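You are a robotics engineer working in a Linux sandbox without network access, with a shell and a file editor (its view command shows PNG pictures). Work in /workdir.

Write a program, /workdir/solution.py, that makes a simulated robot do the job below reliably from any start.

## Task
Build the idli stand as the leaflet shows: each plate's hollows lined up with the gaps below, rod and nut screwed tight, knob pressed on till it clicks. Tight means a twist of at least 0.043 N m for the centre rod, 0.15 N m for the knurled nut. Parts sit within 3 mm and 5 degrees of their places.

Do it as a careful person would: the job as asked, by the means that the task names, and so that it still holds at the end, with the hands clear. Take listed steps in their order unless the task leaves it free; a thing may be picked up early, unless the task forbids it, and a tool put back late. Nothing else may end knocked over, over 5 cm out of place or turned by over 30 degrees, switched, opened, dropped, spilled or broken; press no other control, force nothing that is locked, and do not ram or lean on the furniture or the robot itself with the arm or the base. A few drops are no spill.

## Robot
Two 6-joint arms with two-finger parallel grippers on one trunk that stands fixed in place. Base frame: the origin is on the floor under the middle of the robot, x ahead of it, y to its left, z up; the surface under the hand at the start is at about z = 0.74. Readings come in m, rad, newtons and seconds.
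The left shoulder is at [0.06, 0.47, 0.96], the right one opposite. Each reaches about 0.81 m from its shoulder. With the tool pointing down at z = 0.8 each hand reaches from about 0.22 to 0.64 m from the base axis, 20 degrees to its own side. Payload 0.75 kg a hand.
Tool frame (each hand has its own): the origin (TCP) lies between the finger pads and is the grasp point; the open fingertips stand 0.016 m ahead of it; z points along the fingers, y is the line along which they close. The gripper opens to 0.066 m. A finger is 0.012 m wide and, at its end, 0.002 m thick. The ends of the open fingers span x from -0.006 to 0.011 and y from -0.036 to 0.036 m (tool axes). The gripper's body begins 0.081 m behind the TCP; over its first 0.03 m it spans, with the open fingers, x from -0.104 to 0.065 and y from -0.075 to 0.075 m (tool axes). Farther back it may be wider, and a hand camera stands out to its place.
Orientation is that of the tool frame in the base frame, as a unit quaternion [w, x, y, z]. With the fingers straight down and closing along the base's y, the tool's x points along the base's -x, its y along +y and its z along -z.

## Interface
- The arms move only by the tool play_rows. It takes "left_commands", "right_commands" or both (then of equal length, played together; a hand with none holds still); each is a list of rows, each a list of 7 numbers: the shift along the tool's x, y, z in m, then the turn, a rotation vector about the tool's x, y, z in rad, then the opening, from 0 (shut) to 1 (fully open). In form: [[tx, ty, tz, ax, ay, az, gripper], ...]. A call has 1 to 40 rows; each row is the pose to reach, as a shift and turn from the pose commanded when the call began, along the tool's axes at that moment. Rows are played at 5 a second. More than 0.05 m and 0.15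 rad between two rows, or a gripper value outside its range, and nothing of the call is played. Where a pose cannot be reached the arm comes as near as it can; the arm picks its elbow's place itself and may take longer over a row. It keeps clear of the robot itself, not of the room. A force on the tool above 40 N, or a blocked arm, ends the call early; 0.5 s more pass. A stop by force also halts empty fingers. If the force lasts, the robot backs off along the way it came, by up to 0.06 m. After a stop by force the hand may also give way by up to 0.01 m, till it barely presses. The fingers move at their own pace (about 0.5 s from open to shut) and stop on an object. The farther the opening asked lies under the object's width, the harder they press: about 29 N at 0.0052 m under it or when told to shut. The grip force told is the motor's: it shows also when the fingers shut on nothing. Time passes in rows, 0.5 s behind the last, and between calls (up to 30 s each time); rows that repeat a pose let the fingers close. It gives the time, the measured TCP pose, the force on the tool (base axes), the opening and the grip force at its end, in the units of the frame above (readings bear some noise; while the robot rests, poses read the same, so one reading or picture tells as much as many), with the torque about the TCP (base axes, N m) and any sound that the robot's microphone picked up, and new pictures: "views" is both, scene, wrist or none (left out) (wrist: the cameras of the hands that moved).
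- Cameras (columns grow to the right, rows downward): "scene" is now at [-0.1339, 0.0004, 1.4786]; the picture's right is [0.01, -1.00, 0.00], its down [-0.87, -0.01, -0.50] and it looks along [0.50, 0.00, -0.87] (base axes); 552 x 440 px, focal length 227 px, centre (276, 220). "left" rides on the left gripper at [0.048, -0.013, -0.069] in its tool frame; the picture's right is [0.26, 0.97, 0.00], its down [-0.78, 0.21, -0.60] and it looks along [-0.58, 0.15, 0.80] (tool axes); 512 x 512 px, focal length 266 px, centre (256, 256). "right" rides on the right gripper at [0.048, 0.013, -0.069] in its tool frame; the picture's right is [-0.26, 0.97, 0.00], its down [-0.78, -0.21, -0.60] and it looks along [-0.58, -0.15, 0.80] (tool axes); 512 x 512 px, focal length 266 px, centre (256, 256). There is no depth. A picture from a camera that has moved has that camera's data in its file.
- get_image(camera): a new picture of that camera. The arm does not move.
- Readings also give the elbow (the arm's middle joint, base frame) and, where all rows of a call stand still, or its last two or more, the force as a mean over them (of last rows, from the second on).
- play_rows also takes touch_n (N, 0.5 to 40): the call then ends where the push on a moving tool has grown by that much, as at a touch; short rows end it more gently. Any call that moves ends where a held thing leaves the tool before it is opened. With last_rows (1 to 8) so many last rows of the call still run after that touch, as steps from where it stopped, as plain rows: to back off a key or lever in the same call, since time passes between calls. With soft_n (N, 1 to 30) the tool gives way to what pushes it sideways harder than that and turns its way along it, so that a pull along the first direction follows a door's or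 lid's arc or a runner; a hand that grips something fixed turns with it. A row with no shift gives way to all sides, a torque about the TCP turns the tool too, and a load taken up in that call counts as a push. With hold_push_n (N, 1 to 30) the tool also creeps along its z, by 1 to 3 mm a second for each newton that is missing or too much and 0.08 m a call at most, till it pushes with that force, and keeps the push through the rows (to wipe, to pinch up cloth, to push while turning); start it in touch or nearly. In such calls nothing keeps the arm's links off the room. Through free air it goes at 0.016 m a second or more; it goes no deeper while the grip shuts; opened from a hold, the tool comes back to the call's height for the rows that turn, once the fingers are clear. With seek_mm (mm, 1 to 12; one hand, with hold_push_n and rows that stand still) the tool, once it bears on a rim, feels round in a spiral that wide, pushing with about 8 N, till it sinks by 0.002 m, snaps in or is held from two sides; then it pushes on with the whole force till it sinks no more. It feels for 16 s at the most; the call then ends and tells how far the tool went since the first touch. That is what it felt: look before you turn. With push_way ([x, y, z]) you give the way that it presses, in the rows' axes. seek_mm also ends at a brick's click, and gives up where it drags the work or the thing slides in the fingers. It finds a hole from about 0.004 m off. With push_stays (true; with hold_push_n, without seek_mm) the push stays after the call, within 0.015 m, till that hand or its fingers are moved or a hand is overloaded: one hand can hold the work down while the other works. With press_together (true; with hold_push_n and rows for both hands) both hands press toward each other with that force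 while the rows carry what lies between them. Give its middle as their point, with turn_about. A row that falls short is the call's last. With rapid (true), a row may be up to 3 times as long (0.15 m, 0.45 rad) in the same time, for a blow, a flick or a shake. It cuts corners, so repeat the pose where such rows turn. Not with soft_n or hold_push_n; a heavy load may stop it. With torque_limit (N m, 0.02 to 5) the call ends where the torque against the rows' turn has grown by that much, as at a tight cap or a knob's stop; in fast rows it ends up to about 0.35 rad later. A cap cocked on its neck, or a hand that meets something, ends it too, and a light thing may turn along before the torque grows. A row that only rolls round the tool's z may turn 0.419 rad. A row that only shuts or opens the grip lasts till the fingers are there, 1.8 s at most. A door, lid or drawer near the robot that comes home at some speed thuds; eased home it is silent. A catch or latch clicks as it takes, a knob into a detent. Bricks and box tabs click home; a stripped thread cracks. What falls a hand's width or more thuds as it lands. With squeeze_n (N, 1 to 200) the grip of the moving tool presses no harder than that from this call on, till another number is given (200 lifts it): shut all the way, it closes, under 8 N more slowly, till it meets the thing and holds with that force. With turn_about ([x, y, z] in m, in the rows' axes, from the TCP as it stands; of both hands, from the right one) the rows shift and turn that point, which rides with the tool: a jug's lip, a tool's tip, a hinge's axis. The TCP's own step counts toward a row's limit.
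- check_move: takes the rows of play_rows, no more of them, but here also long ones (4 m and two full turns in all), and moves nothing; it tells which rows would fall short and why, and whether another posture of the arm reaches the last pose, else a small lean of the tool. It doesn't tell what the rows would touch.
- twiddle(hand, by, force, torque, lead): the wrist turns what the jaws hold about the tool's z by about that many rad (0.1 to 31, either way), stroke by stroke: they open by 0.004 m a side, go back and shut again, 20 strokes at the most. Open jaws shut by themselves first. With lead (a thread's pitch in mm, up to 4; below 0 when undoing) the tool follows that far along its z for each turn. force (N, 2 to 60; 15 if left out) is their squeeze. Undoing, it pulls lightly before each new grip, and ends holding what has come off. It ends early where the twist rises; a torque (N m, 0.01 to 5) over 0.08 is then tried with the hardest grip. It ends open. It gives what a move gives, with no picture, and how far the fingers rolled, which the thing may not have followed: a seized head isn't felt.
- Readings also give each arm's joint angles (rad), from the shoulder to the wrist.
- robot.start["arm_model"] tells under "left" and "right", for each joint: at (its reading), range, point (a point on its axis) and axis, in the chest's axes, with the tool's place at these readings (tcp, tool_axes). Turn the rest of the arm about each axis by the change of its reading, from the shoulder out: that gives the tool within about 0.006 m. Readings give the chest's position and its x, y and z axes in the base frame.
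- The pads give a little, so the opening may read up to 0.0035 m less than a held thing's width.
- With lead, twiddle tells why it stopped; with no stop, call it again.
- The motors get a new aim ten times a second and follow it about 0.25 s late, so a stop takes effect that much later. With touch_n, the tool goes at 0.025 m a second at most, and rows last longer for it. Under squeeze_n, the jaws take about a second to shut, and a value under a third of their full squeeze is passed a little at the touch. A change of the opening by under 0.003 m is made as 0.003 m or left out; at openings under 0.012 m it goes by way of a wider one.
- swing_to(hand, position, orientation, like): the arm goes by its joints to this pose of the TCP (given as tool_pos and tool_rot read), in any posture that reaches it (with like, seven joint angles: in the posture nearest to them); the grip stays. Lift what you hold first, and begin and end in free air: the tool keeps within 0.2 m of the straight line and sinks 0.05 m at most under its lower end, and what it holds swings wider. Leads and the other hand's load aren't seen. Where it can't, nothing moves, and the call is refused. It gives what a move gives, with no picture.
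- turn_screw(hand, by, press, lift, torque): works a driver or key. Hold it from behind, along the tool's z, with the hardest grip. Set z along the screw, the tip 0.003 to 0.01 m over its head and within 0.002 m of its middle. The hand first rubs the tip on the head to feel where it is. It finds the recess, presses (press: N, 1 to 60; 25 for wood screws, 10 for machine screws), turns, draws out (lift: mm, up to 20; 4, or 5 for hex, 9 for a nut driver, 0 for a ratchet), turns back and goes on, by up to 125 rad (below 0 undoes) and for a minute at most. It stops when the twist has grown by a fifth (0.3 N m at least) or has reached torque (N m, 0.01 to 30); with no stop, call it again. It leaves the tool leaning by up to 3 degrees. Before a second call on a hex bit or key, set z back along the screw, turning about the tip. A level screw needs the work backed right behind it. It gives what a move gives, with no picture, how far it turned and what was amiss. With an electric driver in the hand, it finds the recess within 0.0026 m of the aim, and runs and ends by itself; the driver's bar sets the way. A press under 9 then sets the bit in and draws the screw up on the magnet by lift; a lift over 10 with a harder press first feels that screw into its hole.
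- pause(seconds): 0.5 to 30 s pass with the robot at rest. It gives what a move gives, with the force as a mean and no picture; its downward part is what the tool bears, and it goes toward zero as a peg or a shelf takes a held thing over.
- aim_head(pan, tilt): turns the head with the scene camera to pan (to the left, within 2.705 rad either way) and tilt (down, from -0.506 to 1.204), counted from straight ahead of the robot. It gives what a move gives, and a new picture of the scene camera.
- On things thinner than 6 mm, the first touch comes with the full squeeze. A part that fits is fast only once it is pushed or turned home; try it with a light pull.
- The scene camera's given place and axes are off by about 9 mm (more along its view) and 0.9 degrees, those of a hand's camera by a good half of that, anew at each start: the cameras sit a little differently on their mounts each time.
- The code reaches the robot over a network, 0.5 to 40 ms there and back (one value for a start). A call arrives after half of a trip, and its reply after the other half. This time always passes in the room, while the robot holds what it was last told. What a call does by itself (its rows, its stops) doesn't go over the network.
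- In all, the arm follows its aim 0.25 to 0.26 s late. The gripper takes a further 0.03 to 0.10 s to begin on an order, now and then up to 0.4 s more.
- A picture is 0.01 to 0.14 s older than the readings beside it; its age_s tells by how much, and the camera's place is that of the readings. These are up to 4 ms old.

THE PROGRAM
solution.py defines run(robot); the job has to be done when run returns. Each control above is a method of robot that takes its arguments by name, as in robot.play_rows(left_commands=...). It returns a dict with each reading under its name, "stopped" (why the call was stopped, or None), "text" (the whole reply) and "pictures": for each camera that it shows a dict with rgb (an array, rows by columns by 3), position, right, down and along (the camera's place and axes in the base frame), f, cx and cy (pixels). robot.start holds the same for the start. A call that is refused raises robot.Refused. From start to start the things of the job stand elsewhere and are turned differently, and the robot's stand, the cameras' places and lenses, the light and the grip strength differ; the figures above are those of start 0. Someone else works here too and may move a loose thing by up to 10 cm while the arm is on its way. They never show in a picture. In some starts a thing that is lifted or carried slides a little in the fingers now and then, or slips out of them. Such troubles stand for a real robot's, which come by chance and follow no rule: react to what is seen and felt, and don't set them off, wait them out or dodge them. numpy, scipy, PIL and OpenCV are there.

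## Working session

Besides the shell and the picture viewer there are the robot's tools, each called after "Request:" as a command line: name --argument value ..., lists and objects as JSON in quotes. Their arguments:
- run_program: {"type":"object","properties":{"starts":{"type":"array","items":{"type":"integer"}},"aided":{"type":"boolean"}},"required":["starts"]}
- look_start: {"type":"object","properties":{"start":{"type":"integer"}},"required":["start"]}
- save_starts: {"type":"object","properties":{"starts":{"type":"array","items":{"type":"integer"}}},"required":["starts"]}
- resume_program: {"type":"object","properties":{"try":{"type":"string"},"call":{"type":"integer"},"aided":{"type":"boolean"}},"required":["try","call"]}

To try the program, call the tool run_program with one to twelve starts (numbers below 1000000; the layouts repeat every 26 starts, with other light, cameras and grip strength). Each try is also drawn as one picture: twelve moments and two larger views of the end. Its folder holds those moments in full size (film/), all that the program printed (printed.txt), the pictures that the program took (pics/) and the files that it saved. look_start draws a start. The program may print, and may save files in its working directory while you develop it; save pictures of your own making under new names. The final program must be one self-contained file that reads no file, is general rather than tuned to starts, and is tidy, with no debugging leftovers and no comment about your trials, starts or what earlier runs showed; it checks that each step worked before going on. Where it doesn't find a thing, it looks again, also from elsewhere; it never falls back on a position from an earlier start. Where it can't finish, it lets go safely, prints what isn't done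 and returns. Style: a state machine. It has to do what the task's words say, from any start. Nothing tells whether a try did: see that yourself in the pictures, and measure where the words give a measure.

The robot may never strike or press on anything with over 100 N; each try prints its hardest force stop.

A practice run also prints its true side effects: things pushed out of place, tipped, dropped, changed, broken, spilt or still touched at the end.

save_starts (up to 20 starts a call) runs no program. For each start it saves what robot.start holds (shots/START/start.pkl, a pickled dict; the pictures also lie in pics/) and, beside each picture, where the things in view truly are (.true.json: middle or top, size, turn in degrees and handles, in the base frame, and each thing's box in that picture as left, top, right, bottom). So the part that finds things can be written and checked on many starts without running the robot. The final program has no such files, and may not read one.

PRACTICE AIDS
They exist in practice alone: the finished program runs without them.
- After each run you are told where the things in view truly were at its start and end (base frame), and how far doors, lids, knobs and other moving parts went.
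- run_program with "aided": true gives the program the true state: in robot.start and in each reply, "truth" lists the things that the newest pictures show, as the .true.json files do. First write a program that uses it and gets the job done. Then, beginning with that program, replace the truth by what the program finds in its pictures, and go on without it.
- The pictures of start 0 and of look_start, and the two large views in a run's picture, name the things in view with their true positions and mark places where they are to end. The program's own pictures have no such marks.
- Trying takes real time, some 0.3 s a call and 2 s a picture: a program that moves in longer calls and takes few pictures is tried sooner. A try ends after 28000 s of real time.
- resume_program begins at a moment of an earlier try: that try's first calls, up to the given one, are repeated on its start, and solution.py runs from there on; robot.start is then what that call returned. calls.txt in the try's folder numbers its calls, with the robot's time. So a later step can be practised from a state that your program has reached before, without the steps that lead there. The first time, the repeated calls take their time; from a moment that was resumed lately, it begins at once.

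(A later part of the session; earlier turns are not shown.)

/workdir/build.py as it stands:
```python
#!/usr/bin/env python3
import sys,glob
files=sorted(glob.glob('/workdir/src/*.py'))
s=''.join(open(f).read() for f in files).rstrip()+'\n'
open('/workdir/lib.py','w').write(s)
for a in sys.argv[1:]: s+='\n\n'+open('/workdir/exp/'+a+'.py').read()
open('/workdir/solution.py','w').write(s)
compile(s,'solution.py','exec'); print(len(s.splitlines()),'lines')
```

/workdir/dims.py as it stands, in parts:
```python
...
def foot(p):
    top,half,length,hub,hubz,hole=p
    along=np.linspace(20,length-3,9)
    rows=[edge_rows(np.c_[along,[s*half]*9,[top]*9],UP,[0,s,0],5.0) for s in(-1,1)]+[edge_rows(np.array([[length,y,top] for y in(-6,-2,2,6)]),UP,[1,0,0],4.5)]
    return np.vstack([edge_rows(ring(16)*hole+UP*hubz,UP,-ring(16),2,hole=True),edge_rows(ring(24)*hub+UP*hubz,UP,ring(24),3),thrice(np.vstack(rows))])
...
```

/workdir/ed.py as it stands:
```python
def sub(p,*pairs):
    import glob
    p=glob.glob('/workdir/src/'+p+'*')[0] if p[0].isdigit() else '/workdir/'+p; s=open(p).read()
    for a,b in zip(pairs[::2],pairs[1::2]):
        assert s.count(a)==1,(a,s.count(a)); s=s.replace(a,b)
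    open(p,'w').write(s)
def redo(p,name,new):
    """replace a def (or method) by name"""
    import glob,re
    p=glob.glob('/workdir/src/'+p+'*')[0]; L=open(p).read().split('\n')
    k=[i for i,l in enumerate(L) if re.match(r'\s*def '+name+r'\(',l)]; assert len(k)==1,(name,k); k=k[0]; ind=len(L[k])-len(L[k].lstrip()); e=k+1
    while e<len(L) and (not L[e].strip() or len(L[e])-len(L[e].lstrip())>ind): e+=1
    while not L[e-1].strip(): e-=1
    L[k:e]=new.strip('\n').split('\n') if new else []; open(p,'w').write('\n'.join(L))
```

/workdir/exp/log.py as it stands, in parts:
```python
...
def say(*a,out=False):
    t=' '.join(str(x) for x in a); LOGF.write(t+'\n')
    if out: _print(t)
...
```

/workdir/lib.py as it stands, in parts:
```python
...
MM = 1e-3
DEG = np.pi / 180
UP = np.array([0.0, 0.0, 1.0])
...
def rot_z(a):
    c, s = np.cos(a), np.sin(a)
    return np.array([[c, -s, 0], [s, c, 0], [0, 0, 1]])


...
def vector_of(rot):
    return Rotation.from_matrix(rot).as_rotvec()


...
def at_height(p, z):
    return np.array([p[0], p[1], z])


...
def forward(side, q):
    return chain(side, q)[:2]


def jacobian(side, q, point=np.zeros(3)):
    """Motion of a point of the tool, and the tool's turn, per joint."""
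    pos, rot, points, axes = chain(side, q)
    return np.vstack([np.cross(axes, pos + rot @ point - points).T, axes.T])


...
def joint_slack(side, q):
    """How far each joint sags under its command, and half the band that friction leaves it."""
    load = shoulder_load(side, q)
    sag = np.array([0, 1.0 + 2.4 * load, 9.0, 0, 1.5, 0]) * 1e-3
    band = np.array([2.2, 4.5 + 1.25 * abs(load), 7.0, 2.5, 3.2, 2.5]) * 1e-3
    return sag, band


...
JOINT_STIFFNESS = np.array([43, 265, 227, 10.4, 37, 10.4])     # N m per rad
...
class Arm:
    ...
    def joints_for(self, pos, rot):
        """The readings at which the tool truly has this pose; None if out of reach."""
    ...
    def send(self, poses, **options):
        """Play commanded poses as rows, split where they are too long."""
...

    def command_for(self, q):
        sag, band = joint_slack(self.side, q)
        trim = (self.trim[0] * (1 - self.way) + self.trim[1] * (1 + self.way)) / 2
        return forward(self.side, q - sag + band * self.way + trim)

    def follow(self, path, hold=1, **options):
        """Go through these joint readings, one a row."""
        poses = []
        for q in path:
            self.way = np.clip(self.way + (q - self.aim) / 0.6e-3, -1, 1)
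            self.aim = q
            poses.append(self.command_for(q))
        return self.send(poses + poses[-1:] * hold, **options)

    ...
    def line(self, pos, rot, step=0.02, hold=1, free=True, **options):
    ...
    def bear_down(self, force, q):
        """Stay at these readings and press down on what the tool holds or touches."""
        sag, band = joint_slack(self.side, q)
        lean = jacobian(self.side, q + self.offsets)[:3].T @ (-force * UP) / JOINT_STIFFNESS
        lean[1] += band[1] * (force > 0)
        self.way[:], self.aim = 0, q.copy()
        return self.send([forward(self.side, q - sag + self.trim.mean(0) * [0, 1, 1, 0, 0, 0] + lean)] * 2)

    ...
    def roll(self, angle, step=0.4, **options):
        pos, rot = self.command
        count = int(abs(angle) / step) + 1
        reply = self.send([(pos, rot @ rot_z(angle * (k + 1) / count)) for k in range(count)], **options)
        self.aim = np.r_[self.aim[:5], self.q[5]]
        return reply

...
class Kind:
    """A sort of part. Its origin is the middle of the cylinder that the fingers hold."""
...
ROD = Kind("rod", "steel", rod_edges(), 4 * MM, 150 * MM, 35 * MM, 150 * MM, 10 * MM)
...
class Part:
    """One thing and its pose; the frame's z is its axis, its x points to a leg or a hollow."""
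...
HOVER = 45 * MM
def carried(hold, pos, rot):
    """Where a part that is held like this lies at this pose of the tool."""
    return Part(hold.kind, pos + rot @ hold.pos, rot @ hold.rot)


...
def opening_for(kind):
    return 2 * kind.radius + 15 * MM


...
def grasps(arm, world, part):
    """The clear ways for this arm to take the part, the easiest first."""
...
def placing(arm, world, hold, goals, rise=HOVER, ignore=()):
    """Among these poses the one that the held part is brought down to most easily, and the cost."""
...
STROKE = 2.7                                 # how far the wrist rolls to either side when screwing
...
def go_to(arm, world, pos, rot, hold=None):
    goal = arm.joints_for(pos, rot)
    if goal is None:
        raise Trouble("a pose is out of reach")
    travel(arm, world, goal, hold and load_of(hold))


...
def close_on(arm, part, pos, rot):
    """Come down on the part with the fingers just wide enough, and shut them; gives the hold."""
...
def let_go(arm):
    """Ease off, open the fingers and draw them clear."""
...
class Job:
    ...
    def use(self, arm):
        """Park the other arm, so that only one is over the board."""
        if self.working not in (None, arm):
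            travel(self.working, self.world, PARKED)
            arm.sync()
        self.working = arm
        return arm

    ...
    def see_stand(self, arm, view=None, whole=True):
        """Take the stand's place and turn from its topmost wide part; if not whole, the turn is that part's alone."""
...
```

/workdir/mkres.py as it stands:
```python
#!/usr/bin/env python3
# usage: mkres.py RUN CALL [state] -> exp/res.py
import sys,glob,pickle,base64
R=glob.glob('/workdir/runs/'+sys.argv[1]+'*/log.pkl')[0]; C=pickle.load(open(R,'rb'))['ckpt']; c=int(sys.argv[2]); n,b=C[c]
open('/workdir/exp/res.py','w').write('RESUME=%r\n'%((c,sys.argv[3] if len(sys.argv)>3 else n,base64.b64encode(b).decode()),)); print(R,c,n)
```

View /workdir/runs/040_start11/film.png

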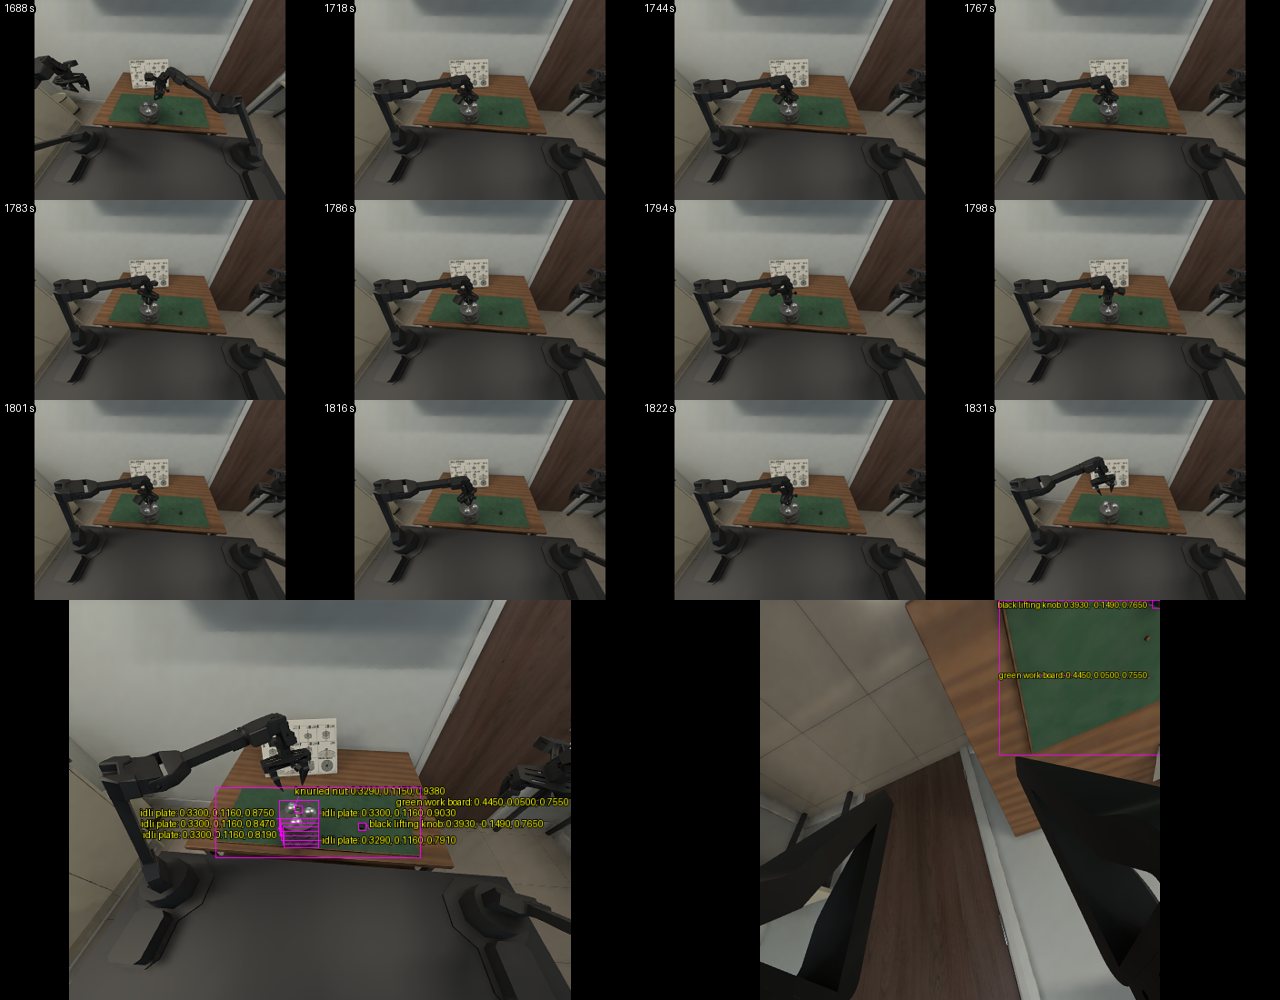

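```bash
cd /workdir && ls runs/002_start1/pics runs/004_start0/pics runs/005_start0/pics | head -60; ls *.png 2>/dev/null; grep -l -i leaflet runs/00*/solution.py
```

```text
runs/002_start1/pics:
000_left.json
000_left.png
000_right.json
000_right.png
000_scene.json
000_scene.png

runs/004_start0/pics:
000_left.json
000_left.png
000_right.json
000_right.png
000_scene.json
000_scene.png
002_left.json
002_left.png
004_left.json
004_left.png
006_left.json
006_left.png
009_left.json
009_left.png
011_left.json
011_left.png
015_right.json
015_right.png
017_right.json
017_right.png
019_right.json
019_right.png
021_right.json
021_right.png
022_right.json
022_right.png
022_scene.json
022_scene.png

runs/005_start0/pics:
000_left.json
000_left.png
000_right.json
000_right.png
000_scene.json
000_scene.png
003_right.json
003_right.png
006_right.json
006_right.png
008_right.json
008_right.png
010_right.json
010_right.png
013_right.json
013_right.png
015_right.json
015_right.png
017_right.json
017_right.png
runs/004_start0/solution.py
```

```bash
cd /workdir && python3 - <<'E'
import cv2,numpy as np,glob
F=sorted(glob.glob('runs/004_start0/pics/0[0-2][1-9]_[lr]*.png'))
ims=[cv2.putText(cv2.resize(cv2.imread(f),(200,200)),f[-13:],(3,12),0,.45,(0,255,255),1) for f in F][:10]
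cv2.imwrite('view/a.png',np.vstack([np.hstack(ims[:5]),np.hstack(ims[5:10])]))
E
```

```text
(no output)
```

View /workdir/view/a.png

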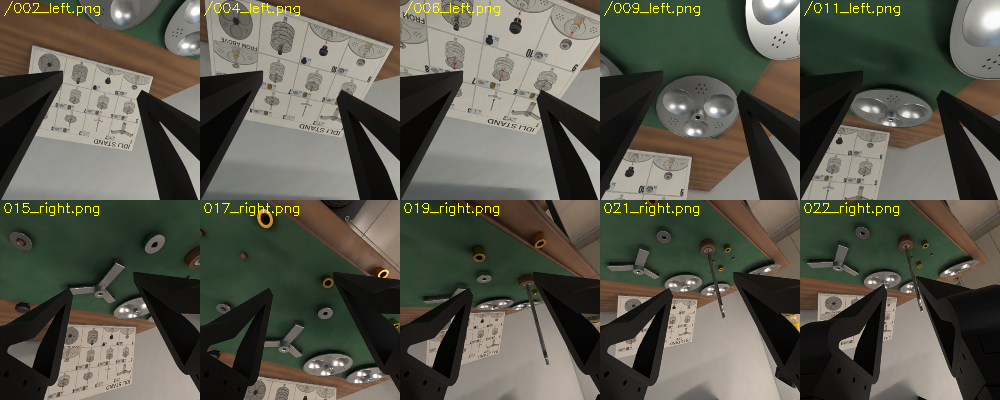

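```bash
cd /workdir && python3 - <<'E'
import cv2,numpy as np
a=cv2.imread('runs/004_start0/pics/004_left.png')[::-1,::-1]
M=cv2.getRotationMatrix2D((256,340),14,1); a=cv2.warpAffine(a.copy(),M,(512,512),flags=cv2.INTER_CUBIC)
cv2.imwrite('view/a.png',cv2.resize(a[170:512,20:512],None,fx=2.2,fy=2.2,interpolation=cv2.INTER_CUBIC))
E
```

```text
(no output)
```

View /workdir/view/a.png

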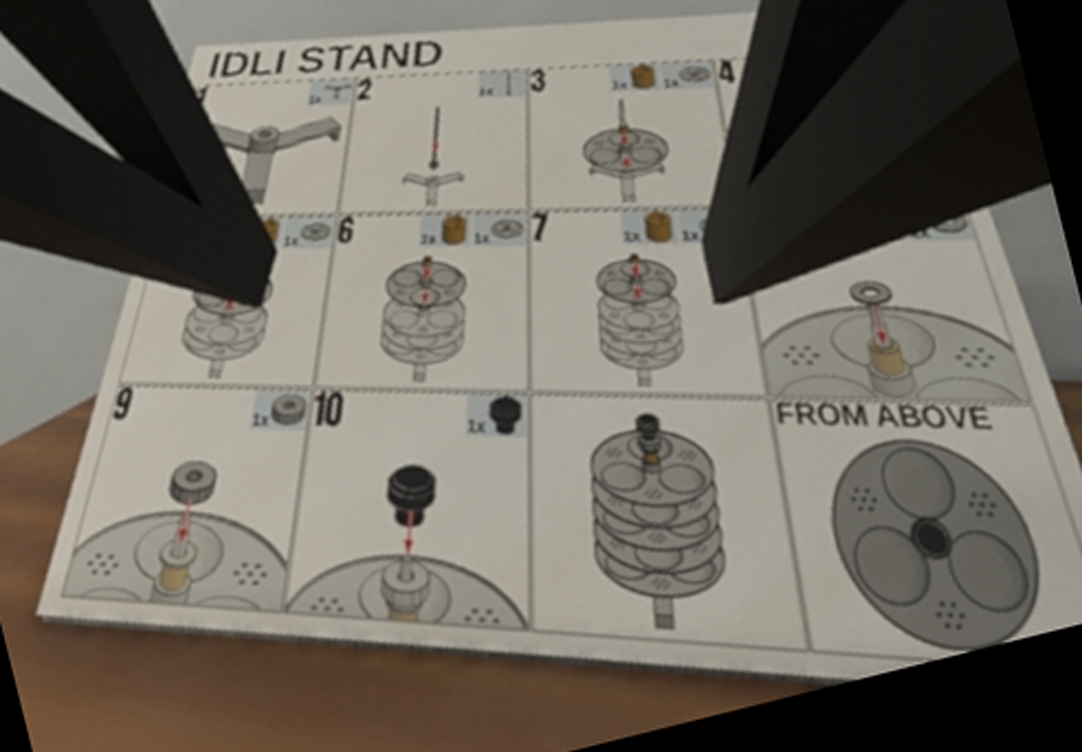

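```bash
cd /workdir
cat > /tmp/e.py <<'E'
from ed import *
redo('20','command_for','''
    def command_for(self, q, force=0.0):
        """The command under which the arm has these readings and presses down with this force."""
        sag, band = joint_slack(self.side, q)
        trim = (self.trim[0] * (1 - self.way) + self.trim[1] * (1 + self.way)) / 2
        lean = jacobian(self.side, q + self.offsets)[2] * -force / JOINT_STIFFNESS
        return forward(self.side, q - sag + band * self.way + trim + lean)
''')
sub('20','def follow(self, path, hold=1, **options):','def follow(self, path, hold=1, force=0.0, **options):','poses.append(self.command_for(q))','poses.append(self.command_for(q, force))')
E
python3 /tmp/e.py
cat > exp/e1.py <<'E'
def yaws(robot,tag,cam='scene'):
    T=robot.get_image(camera=cam).get('truth') or []
    say('   Y',tag,*['%s:%.0f/%.0f'%(t['name'].split()[-1][:3],t['yaw'],t['foot_top_z'][1]*1e3)+(str(np.array(t['centre'][:2])*1e3) if 'rod' in t['name'] else '') for t in T if t['name'].split()[-1] in('foot','rod')])
def twist(arm,c,n=4):
    T=[]
    for k in range(n):
        arm.send([arm.command]); T.append(arm.reply[arm.side+'_ft_torque'][2]+np.cross(arm.pos-c,arm.reply[arm.side+'_wrist_force'])[2])
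    return 'Tz%.3f+-%.3f z%.1f push%.1f gap%.1f'%(np.mean(T),np.std(T),arm.pos[2]*1e3,arm.push,arm.gap*1e3)
COLLAR=Kind("collar","steel",ROD.edges,9.5*MM,6*MM,6*MM,6*MM,10*MM)
def collar(j):
    W=j.world; arm=j.working; foot=W.built[0]; W.built[1].pos[2]=.922
    j.see_stand(arm)
    part=Part(COLLAR,at_height(foot.pos,.7875)); best=None
    for a in j.arms:
        for p in grasps(a,W,part):
            if p.rot[2,2]>-.55: continue
            c,g=placing(a,W,p.hold,[Part(COLLAR,part.pos,rot_z(-1.0)@carried(p.hold,p.pos,p.rot).rot)])
            if best is None or p.cost+c<best[0]: best=p.cost+c,p
    p=best[1]; say('plan',p.arm.side,best[0],p.rot[:,2]); arm=j.use(p.arm)
    if j.witness is not arm: j.see_stand(arm); p.pos[:2]+=foot.pos[:2]-part.pos[:2]; part.pos[:2]=foot.pos[:2]
    arm.opening=opening_for(COLLAR); go_to(arm,W,p.pos+HOVER*UP,p.rot); yaws(j.robot,'hover')
    close_on(arm,part,p.pos,p.rot); yaws(j.robot,'closed '+twist(arm,part.pos))
    pos,rot=arm.pos,arm.rot; c=part.pos
    arm.bear_down(5,arm.q); yaws(j.robot,'down '+twist(arm,c))
    for k in range(10):
        path=[arm.joints_for(c+rot_z(-a)@(pos-c),rot_z(-a)@rot) for a in (k+np.arange(1,6)/5)*.1]
        arm.follow(path,force=5); yaws(j.robot,'%.0f '%(vector_of(arm.rot@rot.T)[2]/DEG)+twist(arm,c))
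    let_go(arm); yaws(j.robot,'end')
    raise Halt
def stroke(arm, tw):
    start = arm.rolled; N[0]+=1
    arm.bear_down(5, arm.q)
    r=arm.roll(STROKE - start,torque_limit=.03); yaws(arm.robot,'rolled')
    if r['stopped'] or N[0]==8:
        let_go(arm); yaws(arm.robot,'let go'); collar(JOB[0])
    arm.bear_down(0, arm.q)
    return arm.rolled - start, False
N=[0]
E
./build.py log res e1
```

```text
2065 lines
```

Request:
resume_program --try "038_start11" --call 148 --aided true

```text
start 11: the program ran to its end; ended at 617 s after 174 calls; force stops 0; side effects: none; picture: runs/042_start11/film.png
truly, at the start (base frame, m): three-legged stand foot middle [0.459, 0.022, 0.766], turned 93.0 degrees; idli plate middle [0.531, 0.4, 0.764], turned -80.0 degrees; spacer sleeve middle [0.321, 0.042, 0.759], turned -32.0 degrees; idli plate middle [0.359, 0.395, 0.764], turned -15.0 degrees; spacer sleeve middle [0.366, -0.018, 0.759], turned -119.0 degrees; idli plate middle [0.515, 0.198, 0.764], turned 75.0 degrees; spacer sleeve middle [0.253, -0.152, 0.748], turned -95.0 degrees; idli plate middle [0.626, -0.309, 0.76], turned -6.0 degrees; spacer sleeve middle [0.402, -0.192, 0.759], turned 149.0 degrees; idli plate middle [0.389, -0.36, 0.763], turned -86.0 degrees; spacer sleeve middle [0.501, -0.218, 0.759], turned 19.0 degrees; wide washer middle [0.445, -0.085, 0.763], turned -90.0 degrees; centre rod middle [0.345, 0.175, 0.845], turned -90.0 degrees; knurled nut middle [0.624, -0.184, 0.752], turned 72.0 degrees; black lifting knob middle [0.393, -0.149, 0.765], turned 98.0 degrees; green work board middle [0.445, 0.05, 0.755], turned -90.0 degrees
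truly, at the end (base frame, m): three-legged stand foot middle [0.339, 0.106, 0.766], turned 87.0 degrees; idli plate middle [0.531, 0.4, 0.764], turned -80.0 degrees; spacer sleeve middle [0.425, 0.289, 0.759], turned -5.0 degrees; idli plate middle [0.359, 0.395, 0.764], turned -15.0 degrees; spacer sleeve middle [0.366, -0.018, 0.759], turned -119.0 degrees; idli plate middle [0.515, 0.198, 0.764], turned 75.0 degrees; idli plate middle [0.628, -0.309, 0.759], turned -9.0 degrees; spacer sleeve middle [0.402, -0.192, 0.759], turned 149.0 degrees; idli plate middle [0.388, -0.362, 0.763], turned -84.0 degrees; spacer sleeve middle [0.501, -0.218, 0.759], turned 19.0 degrees; centre rod middle [0.326, 0.106, 0.865], turned -104.0 degrees; knurled nut middle [0.624, -0.184, 0.752], turned 74.0 degrees; black lifting knob middle [0.393, -0.149, 0.765], turned 98.0 degrees; green work board middle [0.445, 0.05, 0.755], turned -90.0 degrees
END built 2 calls 322 pics 2 clock 617 cpu 3 mem 129
```

```bash
cd /workdir && grep "Y \|>> stop\|plan\|!!\|Err\|settle" runs/042*/log.txt | sed 's/  */ /g; s/\[ /[/g; s/nut:.*//' | cut -c1-120 | tail -32
```

```text
 Y rolled foo:89/780 rod:1/963[328. 107.]
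 settle [0.1 -0.6 -0.9] 0.2deg
 Y rolled foo:88/780 rod:50/962[328. 107.]
 settle [-0.1 -0.1 0. ] 0.3deg
 Y rolled foo:88/781 rod:103/961[327. 106.]
 settle [-0.1 0.1 0.1] 0.4deg
 Y rolled foo:87/780 rod:156/959[327. 105.]
 settle [0.2 0.4 0.5] 0.3deg
 Y rolled foo:86/781 rod:-154/959[326. 105.]
 settle [-0.5 0.5 -0.7] 0.2deg
 Y rolled foo:85/780 rod:-100/957[325. 106.]
 settle [-0.2 0.2 0.1] 0.1deg
 >> stopped in row 2 (left hand): the torque grew by the amount asked; the commanded pose is now the measured one
 Y rolled foo:87/780 rod:-101/957[326. 105.]
 Y let go foo:87/780 rod:-101/957[326. 105.]
plan left 1.7825606854942038 [-0.3 -0.7 -0.6]
 Y hover foo:87/780 rod:-101/957[326. 105.]
 settle [-0.8 1.2 -1.2] 0.5deg
 settle [-0.6 0.2 -0.7] 0.4deg
 Y closed Tz-0.285+-0.030 z799.6 push2.7 gap17.9 foo:88/780 rod:-101/957[326. 105.]
 Y down Tz0.074+-0.017 z799.5 push14.0 gap17.9 foo:88/780 rod:-101/957[326. 105.]
 Y -6 Tz0.416+-0.011 z799.4 push9.5 gap17.9 foo:88/780 rod:-103/957[326. 106.]
 Y -12 Tz0.404+-0.017 z798.8 push9.2 gap17.9 foo:87/780 rod:-103/957[326. 106.]
 Y -18 Tz0.354+-0.014 z798.3 push9.1 gap17.9 foo:87/780 rod:-103/957[326. 106.]
 Y -23 Tz0.407+-0.023 z798.1 push8.9 gap17.9 foo:87/780 rod:-103/957[326. 106.]
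 Y -29 Tz0.433+-0.018 z797.5 push10.1 gap17.9 foo:87/780 rod:-103/957[326. 106.]
 Y -35 Tz0.402+-0.030 z797.1 push8.6 gap17.8 foo:87/780 rod:-103/957[326. 106.]
 Y -40 Tz0.450+-0.012 z797.0 push9.4 gap17.9 foo:87/780 rod:-104/957[326. 106.]
 Y -46 Tz0.421+-0.019 z796.9 push8.5 gap17.9 foo:87/780 rod:-104/957[326. 106.]
 Y -51 Tz0.476+-0.013 z796.9 push8.4 gap17.9 foo:87/780 rod:-104/957[326. 106.]
 Y -57 Tz0.455+-0.029 z797.0 push7.9 gap17.8 foo:87/780 rod:-104/957[326. 106.]
 Y end foo:87/780 rod:-104/957[326. 106.]
```

```bash
cd /workdir && grep -h ">>" runs/04[012]*/log.txt | sort | uniq -c | cut -c1-160
cat > exp/e1.py <<'E'
def yaws(robot,tag,cam='scene'):
    T=robot.get_image(camera=cam).get('truth') or []
    Y={t['name'].split()[-1]:t['yaw'] for t in T if t['name'].split()[-1] in('foot','rod','nut') or (t['name'].endswith('plate') and t['foot_top_z'][1]>.91)}
    say('   Y',tag,Y,'rel',(Y.get('nut',0)-Y.get('rod',0))%360-360)
def twist(arm,n=5):
    T=[]
    for k in range(n): arm.send([arm.command]); T.append(arm.reply[arm.side+'_ft_torque'][2])
    return 'Tz%.3f z%.1f push%.1f gap%.1f'%(np.mean(T),arm.pos[2]*1e3,arm.push,arm.gap*1e3)
def stroke(arm, tw):
    start = arm.rolled; N[0]+=1
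    arm.bear_down(5, arm.q)
    if N[0]<7: arm.roll(STROKE - start); N[0]>4 and yaws(arm.robot,'rolled '+twist(arm))
    elif N[0]==7: arm.roll(2.6); yaws(arm.robot,'rolled '+twist(arm))
    else:
        for k in range(22):
            arm.roll(.24,step=.06); yaws(arm.robot,'%.2f '%arm.rolled+twist(arm))
        let_go(arm); yaws(arm.robot,'end')
        raise Halt
    arm.bear_down(0, arm.q)
    return arm.rolled - start, False
N=[0]
E
./mkres.py 038_start11 782 screw && ./build.py log res e1
```

```text
      1       >> stopped in row 2 (left hand): the torque grew by the amount asked; the commanded pose is now the measured one
      2       >> stopped in row 3 (left hand): the torque grew by the amount asked; the commanded pose is now the measured one
     85       >> taken
/workdir/runs/038_start11/log.pkl 782 choose
2048 lines
```

Request:
resume_program --try "038_start11" --call 782 --aided true

```text
start 11: the program ran to its end; ended at 1933 s after 245 calls; force stops 0; side effects: none; picture: runs/043_start11/film.png
truly, at the start (base frame, m): three-legged stand foot middle [0.459, 0.022, 0.766], turned 93.0 degrees; idli plate middle [0.531, 0.4, 0.764], turned -80.0 degrees; spacer sleeve middle [0.321, 0.042, 0.759], turned -32.0 degrees; idli plate middle [0.359, 0.395, 0.764], turned -15.0 degrees; spacer sleeve middle [0.366, -0.018, 0.759], turned -119.0 degrees; idli plate middle [0.515, 0.198, 0.764], turned 75.0 degrees; spacer sleeve middle [0.253, -0.152, 0.748], turned -95.0 degrees; idli plate middle [0.626, -0.309, 0.76], turned -6.0 degrees; spacer sleeve middle [0.402, -0.192, 0.759], turned 149.0 degrees; idli plate middle [0.389, -0.36, 0.763], turned -86.0 degrees; spacer sleeve middle [0.501, -0.218, 0.759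], turned 19.0 degrees; wide washer middle [0.445, -0.085, 0.763], turned -90.0 degrees; centre rod middle [0.345, 0.175, 0.845], turned -90.0 degrees; knurled nut middle [0.624, -0.184, 0.752], turned 72.0 degrees; black lifting knob middle [0.393, -0.149, 0.765], turned 98.0 degrees; green work board middle [0.445, 0.05, 0.755], turned -90.0 degrees
truly, at the end (base frame, m): idli plate middle [0.317, 0.113, 0.791], turned 174.0 degrees; idli plate middle [0.317, 0.112, 0.903], turned 48.0 degrees; idli plate middle [0.317, 0.113, 0.819], turned -8.0 degrees; idli plate middle [0.317, 0.112, 0.847], turned -70.0 degrees; idli plate middle [0.317, 0.112, 0.875], turned -131.0 degrees; centre rod middle [0.317, 0.112, 0.865], turned -116.0 degrees; knurled nut middle [0.317, 0.112, 0.938], turned 99.0 degrees; black lifting knob middle [0.393, -0.149, 0.765], turned 98.0 degrees; green work board middle [0.445, 0.05, 0.755], turned -90.0 degrees
END built 14 calls 1027 pics 1 clock 1933 cpu 2 mem 134
```

```bash
cd /workdir && grep "Y \|>> \|!!\|Err" runs/043*/log.txt | grep -v taken | sed "s/  */ /g; s/\[ /[/g; s/'//g" | cut -c1-120 | tail -32
```

```text
 Y rolled Tz0.022 z954.2 push7.5 gap26.2 {plate: 86.0, rod: -85.0, nut: 78.0} rel -197.0
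 Y rolled Tz0.062 z953.2 push7.1 gap26.6 {plate: 86.0, rod: -85.0, nut: 129.0} rel -146.0
 Y rolled Tz0.056 z952.0 push10.8 gap26.9 {plate: 86.0, rod: -85.0, nut: -20.0} rel -295.0
 Y -2.48 Tz0.072 z951.4 push9.0 gap26.9 {plate: 86.0, rod: -85.0, nut: -33.0} rel -308.0
 Y -2.23 Tz0.072 z951.4 push9.8 gap26.9 {plate: 86.0, rod: -85.0, nut: -47.0} rel -322.0
 Y -2.00 Tz0.098 z951.3 push9.6 gap26.9 {plate: 86.0, rod: -85.0, nut: -60.0} rel -335.0
 Y -1.75 Tz0.094 z951.3 push9.2 gap26.9 {plate: 85.0, rod: -85.0, nut: -74.0} rel -349.0
 Y -1.51 Tz0.110 z951.2 push10.8 gap26.9 {plate: 85.0, rod: -85.0, nut: -88.0} rel -3.0
 Y -1.28 Tz0.058 z951.2 push7.9 gap26.9 {plate: 85.0, rod: -85.0, nut: -102.0} rel -17.0
 Y -1.04 Tz0.076 z951.1 push9.1 gap26.9 {plate: 83.0, rod: -86.0, nut: -115.0} rel -29.0
 Y -0.80 Tz0.076 z950.9 push9.7 gap26.9 {plate: 80.0, rod: -89.0, nut: -129.0} rel -40.0
 Y -0.55 Tz0.098 z951.0 push10.3 gap26.9 {plate: 77.0, rod: -91.0, nut: -143.0} rel -52.0
 Y -0.32 Tz0.100 z950.9 push9.8 gap26.9 {plate: 72.0, rod: -95.0, nut: -157.0} rel -62.0
 Y -0.08 Tz0.086 z950.8 push7.4 gap26.9 {plate: 66.0, rod: -100.0, nut: -170.0} rel -70.0
 Y 0.16 Tz0.110 z950.7 push10.8 gap26.9 {plate: 61.0, rod: -105.0, nut: 176.0} rel -79.0
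 Y 0.39 Tz0.140 z950.6 push11.5 gap26.9 {plate: 61.0, rod: -105.0, nut: 163.0} rel -92.0
 Y 0.63 Tz0.164 z950.6 push9.7 gap26.9 {plate: 61.0, rod: -105.0, nut: 149.0} rel -106.0
 Y 0.86 Tz0.178 z950.5 push8.1 gap26.9 {plate: 60.0, rod: -105.0, nut: 138.0} rel -117.0
 Y 1.10 Tz0.176 z949.7 push6.4 gap26.2 {plate: 60.0, rod: -105.0, nut: 136.0} rel -119.0
 Y 1.34 Tz0.234 z949.5 push6.8 gap26.2 {plate: 59.0, rod: -105.0, nut: 125.0} rel -130.0
 Y 1.57 Tz0.306 z949.3 push8.3 gap26.3 {plate: 59.0, rod: -105.0, nut: 114.0} rel -141.0
 Y 1.83 Tz0.062 z949.0 push4.8 gap26.4 {plate: 59.0, rod: -105.0, nut: 110.0} rel -145.0
 Y 2.07 Tz0.228 z949.1 push7.5 gap25.7 {plate: 55.0, rod: -109.0, nut: 106.0} rel -145.0
 Y 2.31 Tz0.146 z949.0 push7.6 gap24.7 {plate: 51.0, rod: -113.0, nut: 102.0} rel -145.0
 Y 2.56 Tz0.080 z949.4 push5.8 gap22.6 {plate: 48.0, rod: -116.0, nut: 99.0} rel -145.0
 Y end {plate: 48.0, rod: -116.0, nut: 99.0} rel -145.0
```

```bash
cd /workdir
cat > exp/e1.py <<'E'
def yaws(robot,tag,cam='scene'):
    T=robot.get_image(camera=cam).get('truth') or []
    say('   Y',tag,*['%s:%.0f/%.0f'%(t['name'].split()[-1][:3],t['yaw'],t['foot_top_z'][1]*1e3)+(str(np.array(t['centre'][:2])*1e3) if 'rod' in t['name'] else '') for t in T if t['name'].split()[-1] in('foot','rod')])
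COLLAR=Kind("collar","steel",ROD.edges,9.5*MM,6*MM,6*MM,6*MM,10*MM)
def arc(arm,c,span,limit,force,step=.025):
    pos,rot=arm.pos,arm.rot
    path=[arm.joints_for(c+rot_z(-a)@(pos-c),rot_z(-a)@rot) for a in np.arange(step,span,step)]
    r=arm.follow(path,force=force,torque_limit=limit); yaws(arm.robot,'limit %.2f fired %s turned %.0f '%(limit,bool(r['stopped']),vector_of(arm.rot@rot.T)[2]/DEG))
def collar(j):
    W=j.world; arm=j.working; foot=W.built[0]; W.built[1].pos[2]=.922
    j.see_stand(arm)
    part=Part(COLLAR,at_height(foot.pos,.7875)); best=None
    for p in grasps(arm,W,part):
        if p.rot[2,2]>-.55: continue
        c,g=placing(arm,W,p.hold,[Part(COLLAR,part.pos,rot_z(-1.0)@carried(p.hold,p.pos,p.rot).rot)])
        if best is None or p.cost+c<best[0]: best=p.cost+c,p
    p=best[1]; say('plan',p.arm.side,best[0],p.rot[:,2])
    arm.opening=opening_for(COLLAR); go_to(arm,W,p.pos+HOVER*UP,p.rot); yaws(j.robot,'hover')
    for L in (.03,.06,.1):
        arc(arm,part.pos,.5,L,0); arm.line(p.pos+HOVER*UP,p.rot)
    for L in (.06,.1,.1,.14):
        j.see_stand(arm); p.pos[:2]+=foot.pos[:2]-part.pos[:2]; part.pos[:2]=foot.pos[:2]
        arm.opening=opening_for(COLLAR); go_to(arm,W,p.pos+HOVER*UP,p.rot)
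        close_on(arm,part,p.pos,p.rot); yaws(j.robot,'closed ')
        arm.bear_down(5,arm.q)
        arc(arm,part.pos,.95,L,5)
        let_go(arm); yaws(j.robot,'end')
    raise Halt
def stroke(arm, tw):
    start = arm.rolled; N[0]+=1
    arm.bear_down(5, arm.q)
    r=arm.roll(STROKE - start if N[0]<7 else 4.4)
    if N[0]==7:
        let_go(arm); yaws(arm.robot,'let go'); collar(JOB[0])
    arm.bear_down(0, arm.q)
    return arm.rolled - start, False
N=[0]
E
./mkres.py 038_start11 148 screw; ./build.py log res e1
```

```text
/workdir/runs/038_start11/log.pkl 148 screw
2064 lines
```

Request:
resume_program --try "038_start11" --call 148 --aided true

```text
start 11: the program ran to its end; ended at 701 s after 150 calls; force stops 0; side effects: none; picture: runs/044_start11/film.png
truly, at the start (base frame, m): three-legged stand foot middle [0.459, 0.022, 0.766], turned 93.0 degrees; idli plate middle [0.531, 0.4, 0.764], turned -80.0 degrees; spacer sleeve middle [0.321, 0.042, 0.759], turned -32.0 degrees; idli plate middle [0.359, 0.395, 0.764], turned -15.0 degrees; spacer sleeve middle [0.366, -0.018, 0.759], turned -119.0 degrees; idli plate middle [0.515, 0.198, 0.764], turned 75.0 degrees; spacer sleeve middle [0.253, -0.152, 0.748], turned -95.0 degrees; idli plate middle [0.626, -0.309, 0.76], turned -6.0 degrees; spacer sleeve middle [0.402, -0.192, 0.759], turned 149.0 degrees; idli plate middle [0.389, -0.36, 0.763], turned -86.0 degrees; spacer sleeve middle [0.501, -0.218, 0.759], turned 19.0 degrees; wide washer middle [0.445, -0.085, 0.763], turned -90.0 degrees; centre rod middle [0.345, 0.175, 0.845], turned -90.0 degrees; knurled nut middle [0.624, -0.184, 0.752], turned 72.0 degrees; black lifting knob middle [0.393, -0.149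, 0.765], turned 98.0 degrees; green work board middle [0.445, 0.05, 0.755], turned -90.0 degrees
truly, at the end (base frame, m): three-legged stand foot middle [0.341, 0.111, 0.766], turned 88.0 degrees; idli plate middle [0.531, 0.4, 0.764], turned -80.0 degrees; idli plate middle [0.359, 0.395, 0.764], turned -15.0 degrees; spacer sleeve middle [0.366, -0.018, 0.759], turned -119.0 degrees; idli plate middle [0.515, 0.198, 0.764], turned 75.0 degrees; spacer sleeve middle [0.253, -0.152, 0.748], turned -95.0 degrees; idli plate middle [0.627, -0.309, 0.759], turned -7.0 degrees; spacer sleeve middle [0.402, -0.192, 0.759], turned 149.0 degrees; idli plate middle [0.388, -0.361, 0.763], turned -85.0 degrees; spacer sleeve middle [0.501, -0.218, 0.759], turned 19.0 degrees; wide washer middle [0.445, -0.085, 0.763], turned -90.0 degrees; centre rod middle [0.328, 0.112, 0.865], turned -103.0 degrees; knurled nut middle [0.624, -0.184, 0.752], turned 72.0 degrees; black lifting knob middle [0.393, -0.149, 0.765], turned 98.0 degrees; green work board middle [0.445, 0.05, 0.755], turned -90.0 degrees
END built 2 calls 298 pics 6 clock 701 cpu 6 mem 128
```

```bash
cd /workdir && grep "Y \|>> stop\|plan\|!!\|Err" runs/044*/log.txt | sed 's/  */ /g; s/\[ /[/g; s/nut:.*//' | cut -c1-120 | tail -32
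```

```text
 Y let go foo:89/780 rod:-47/957[327. 109.]
plan left 1.8075420910220616 [-0.3 -0.7 -0.6]
 Y hover foo:89/780 rod:-47/957[327. 109.]
 Y limit 0.03 fired False turned -27 foo:89/780 rod:-47/957[327. 109.]
 Y limit 0.06 fired False turned -27 foo:89/780 rod:-47/957[327. 109.]
 Y limit 0.10 fired False turned -27 foo:89/780 rod:-47/957[327. 109.]
 Y closed foo:89/780 rod:-47/957[327. 109.]
 Y limit 0.06 fired False turned -54 foo:89/780 rod:-102/957[327. 110.]
 Y end foo:89/780 rod:-102/957[327. 110.]
 Y closed foo:89/780 rod:-102/957[328. 110.]
 >> stopped in row 21 (left hand): the torque grew by the amount asked; the commanded pose is now the measured one
 Y limit 0.10 fired True turned -29 foo:89/780 rod:-102/957[328. 110.]
 Y end foo:89/780 rod:-102/957[328. 110.]
 Y closed foo:89/780 rod:-102/957[328. 110.]
 >> stopped in row 22 (left hand): the torque grew by the amount asked; the commanded pose is now the measured one
 Y limit 0.10 fired True turned -29 foo:88/780 rod:-102/957[328. 110.]
 Y end foo:88/780 rod:-102/957[328. 110.]
 Y closed foo:88/780 rod:-102/957[328. 110.]
 Y limit 0.14 fired False turned -54 foo:88/780 rod:-103/957[328. 112.]
 Y end foo:88/780 rod:-103/957[328. 112.]
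```

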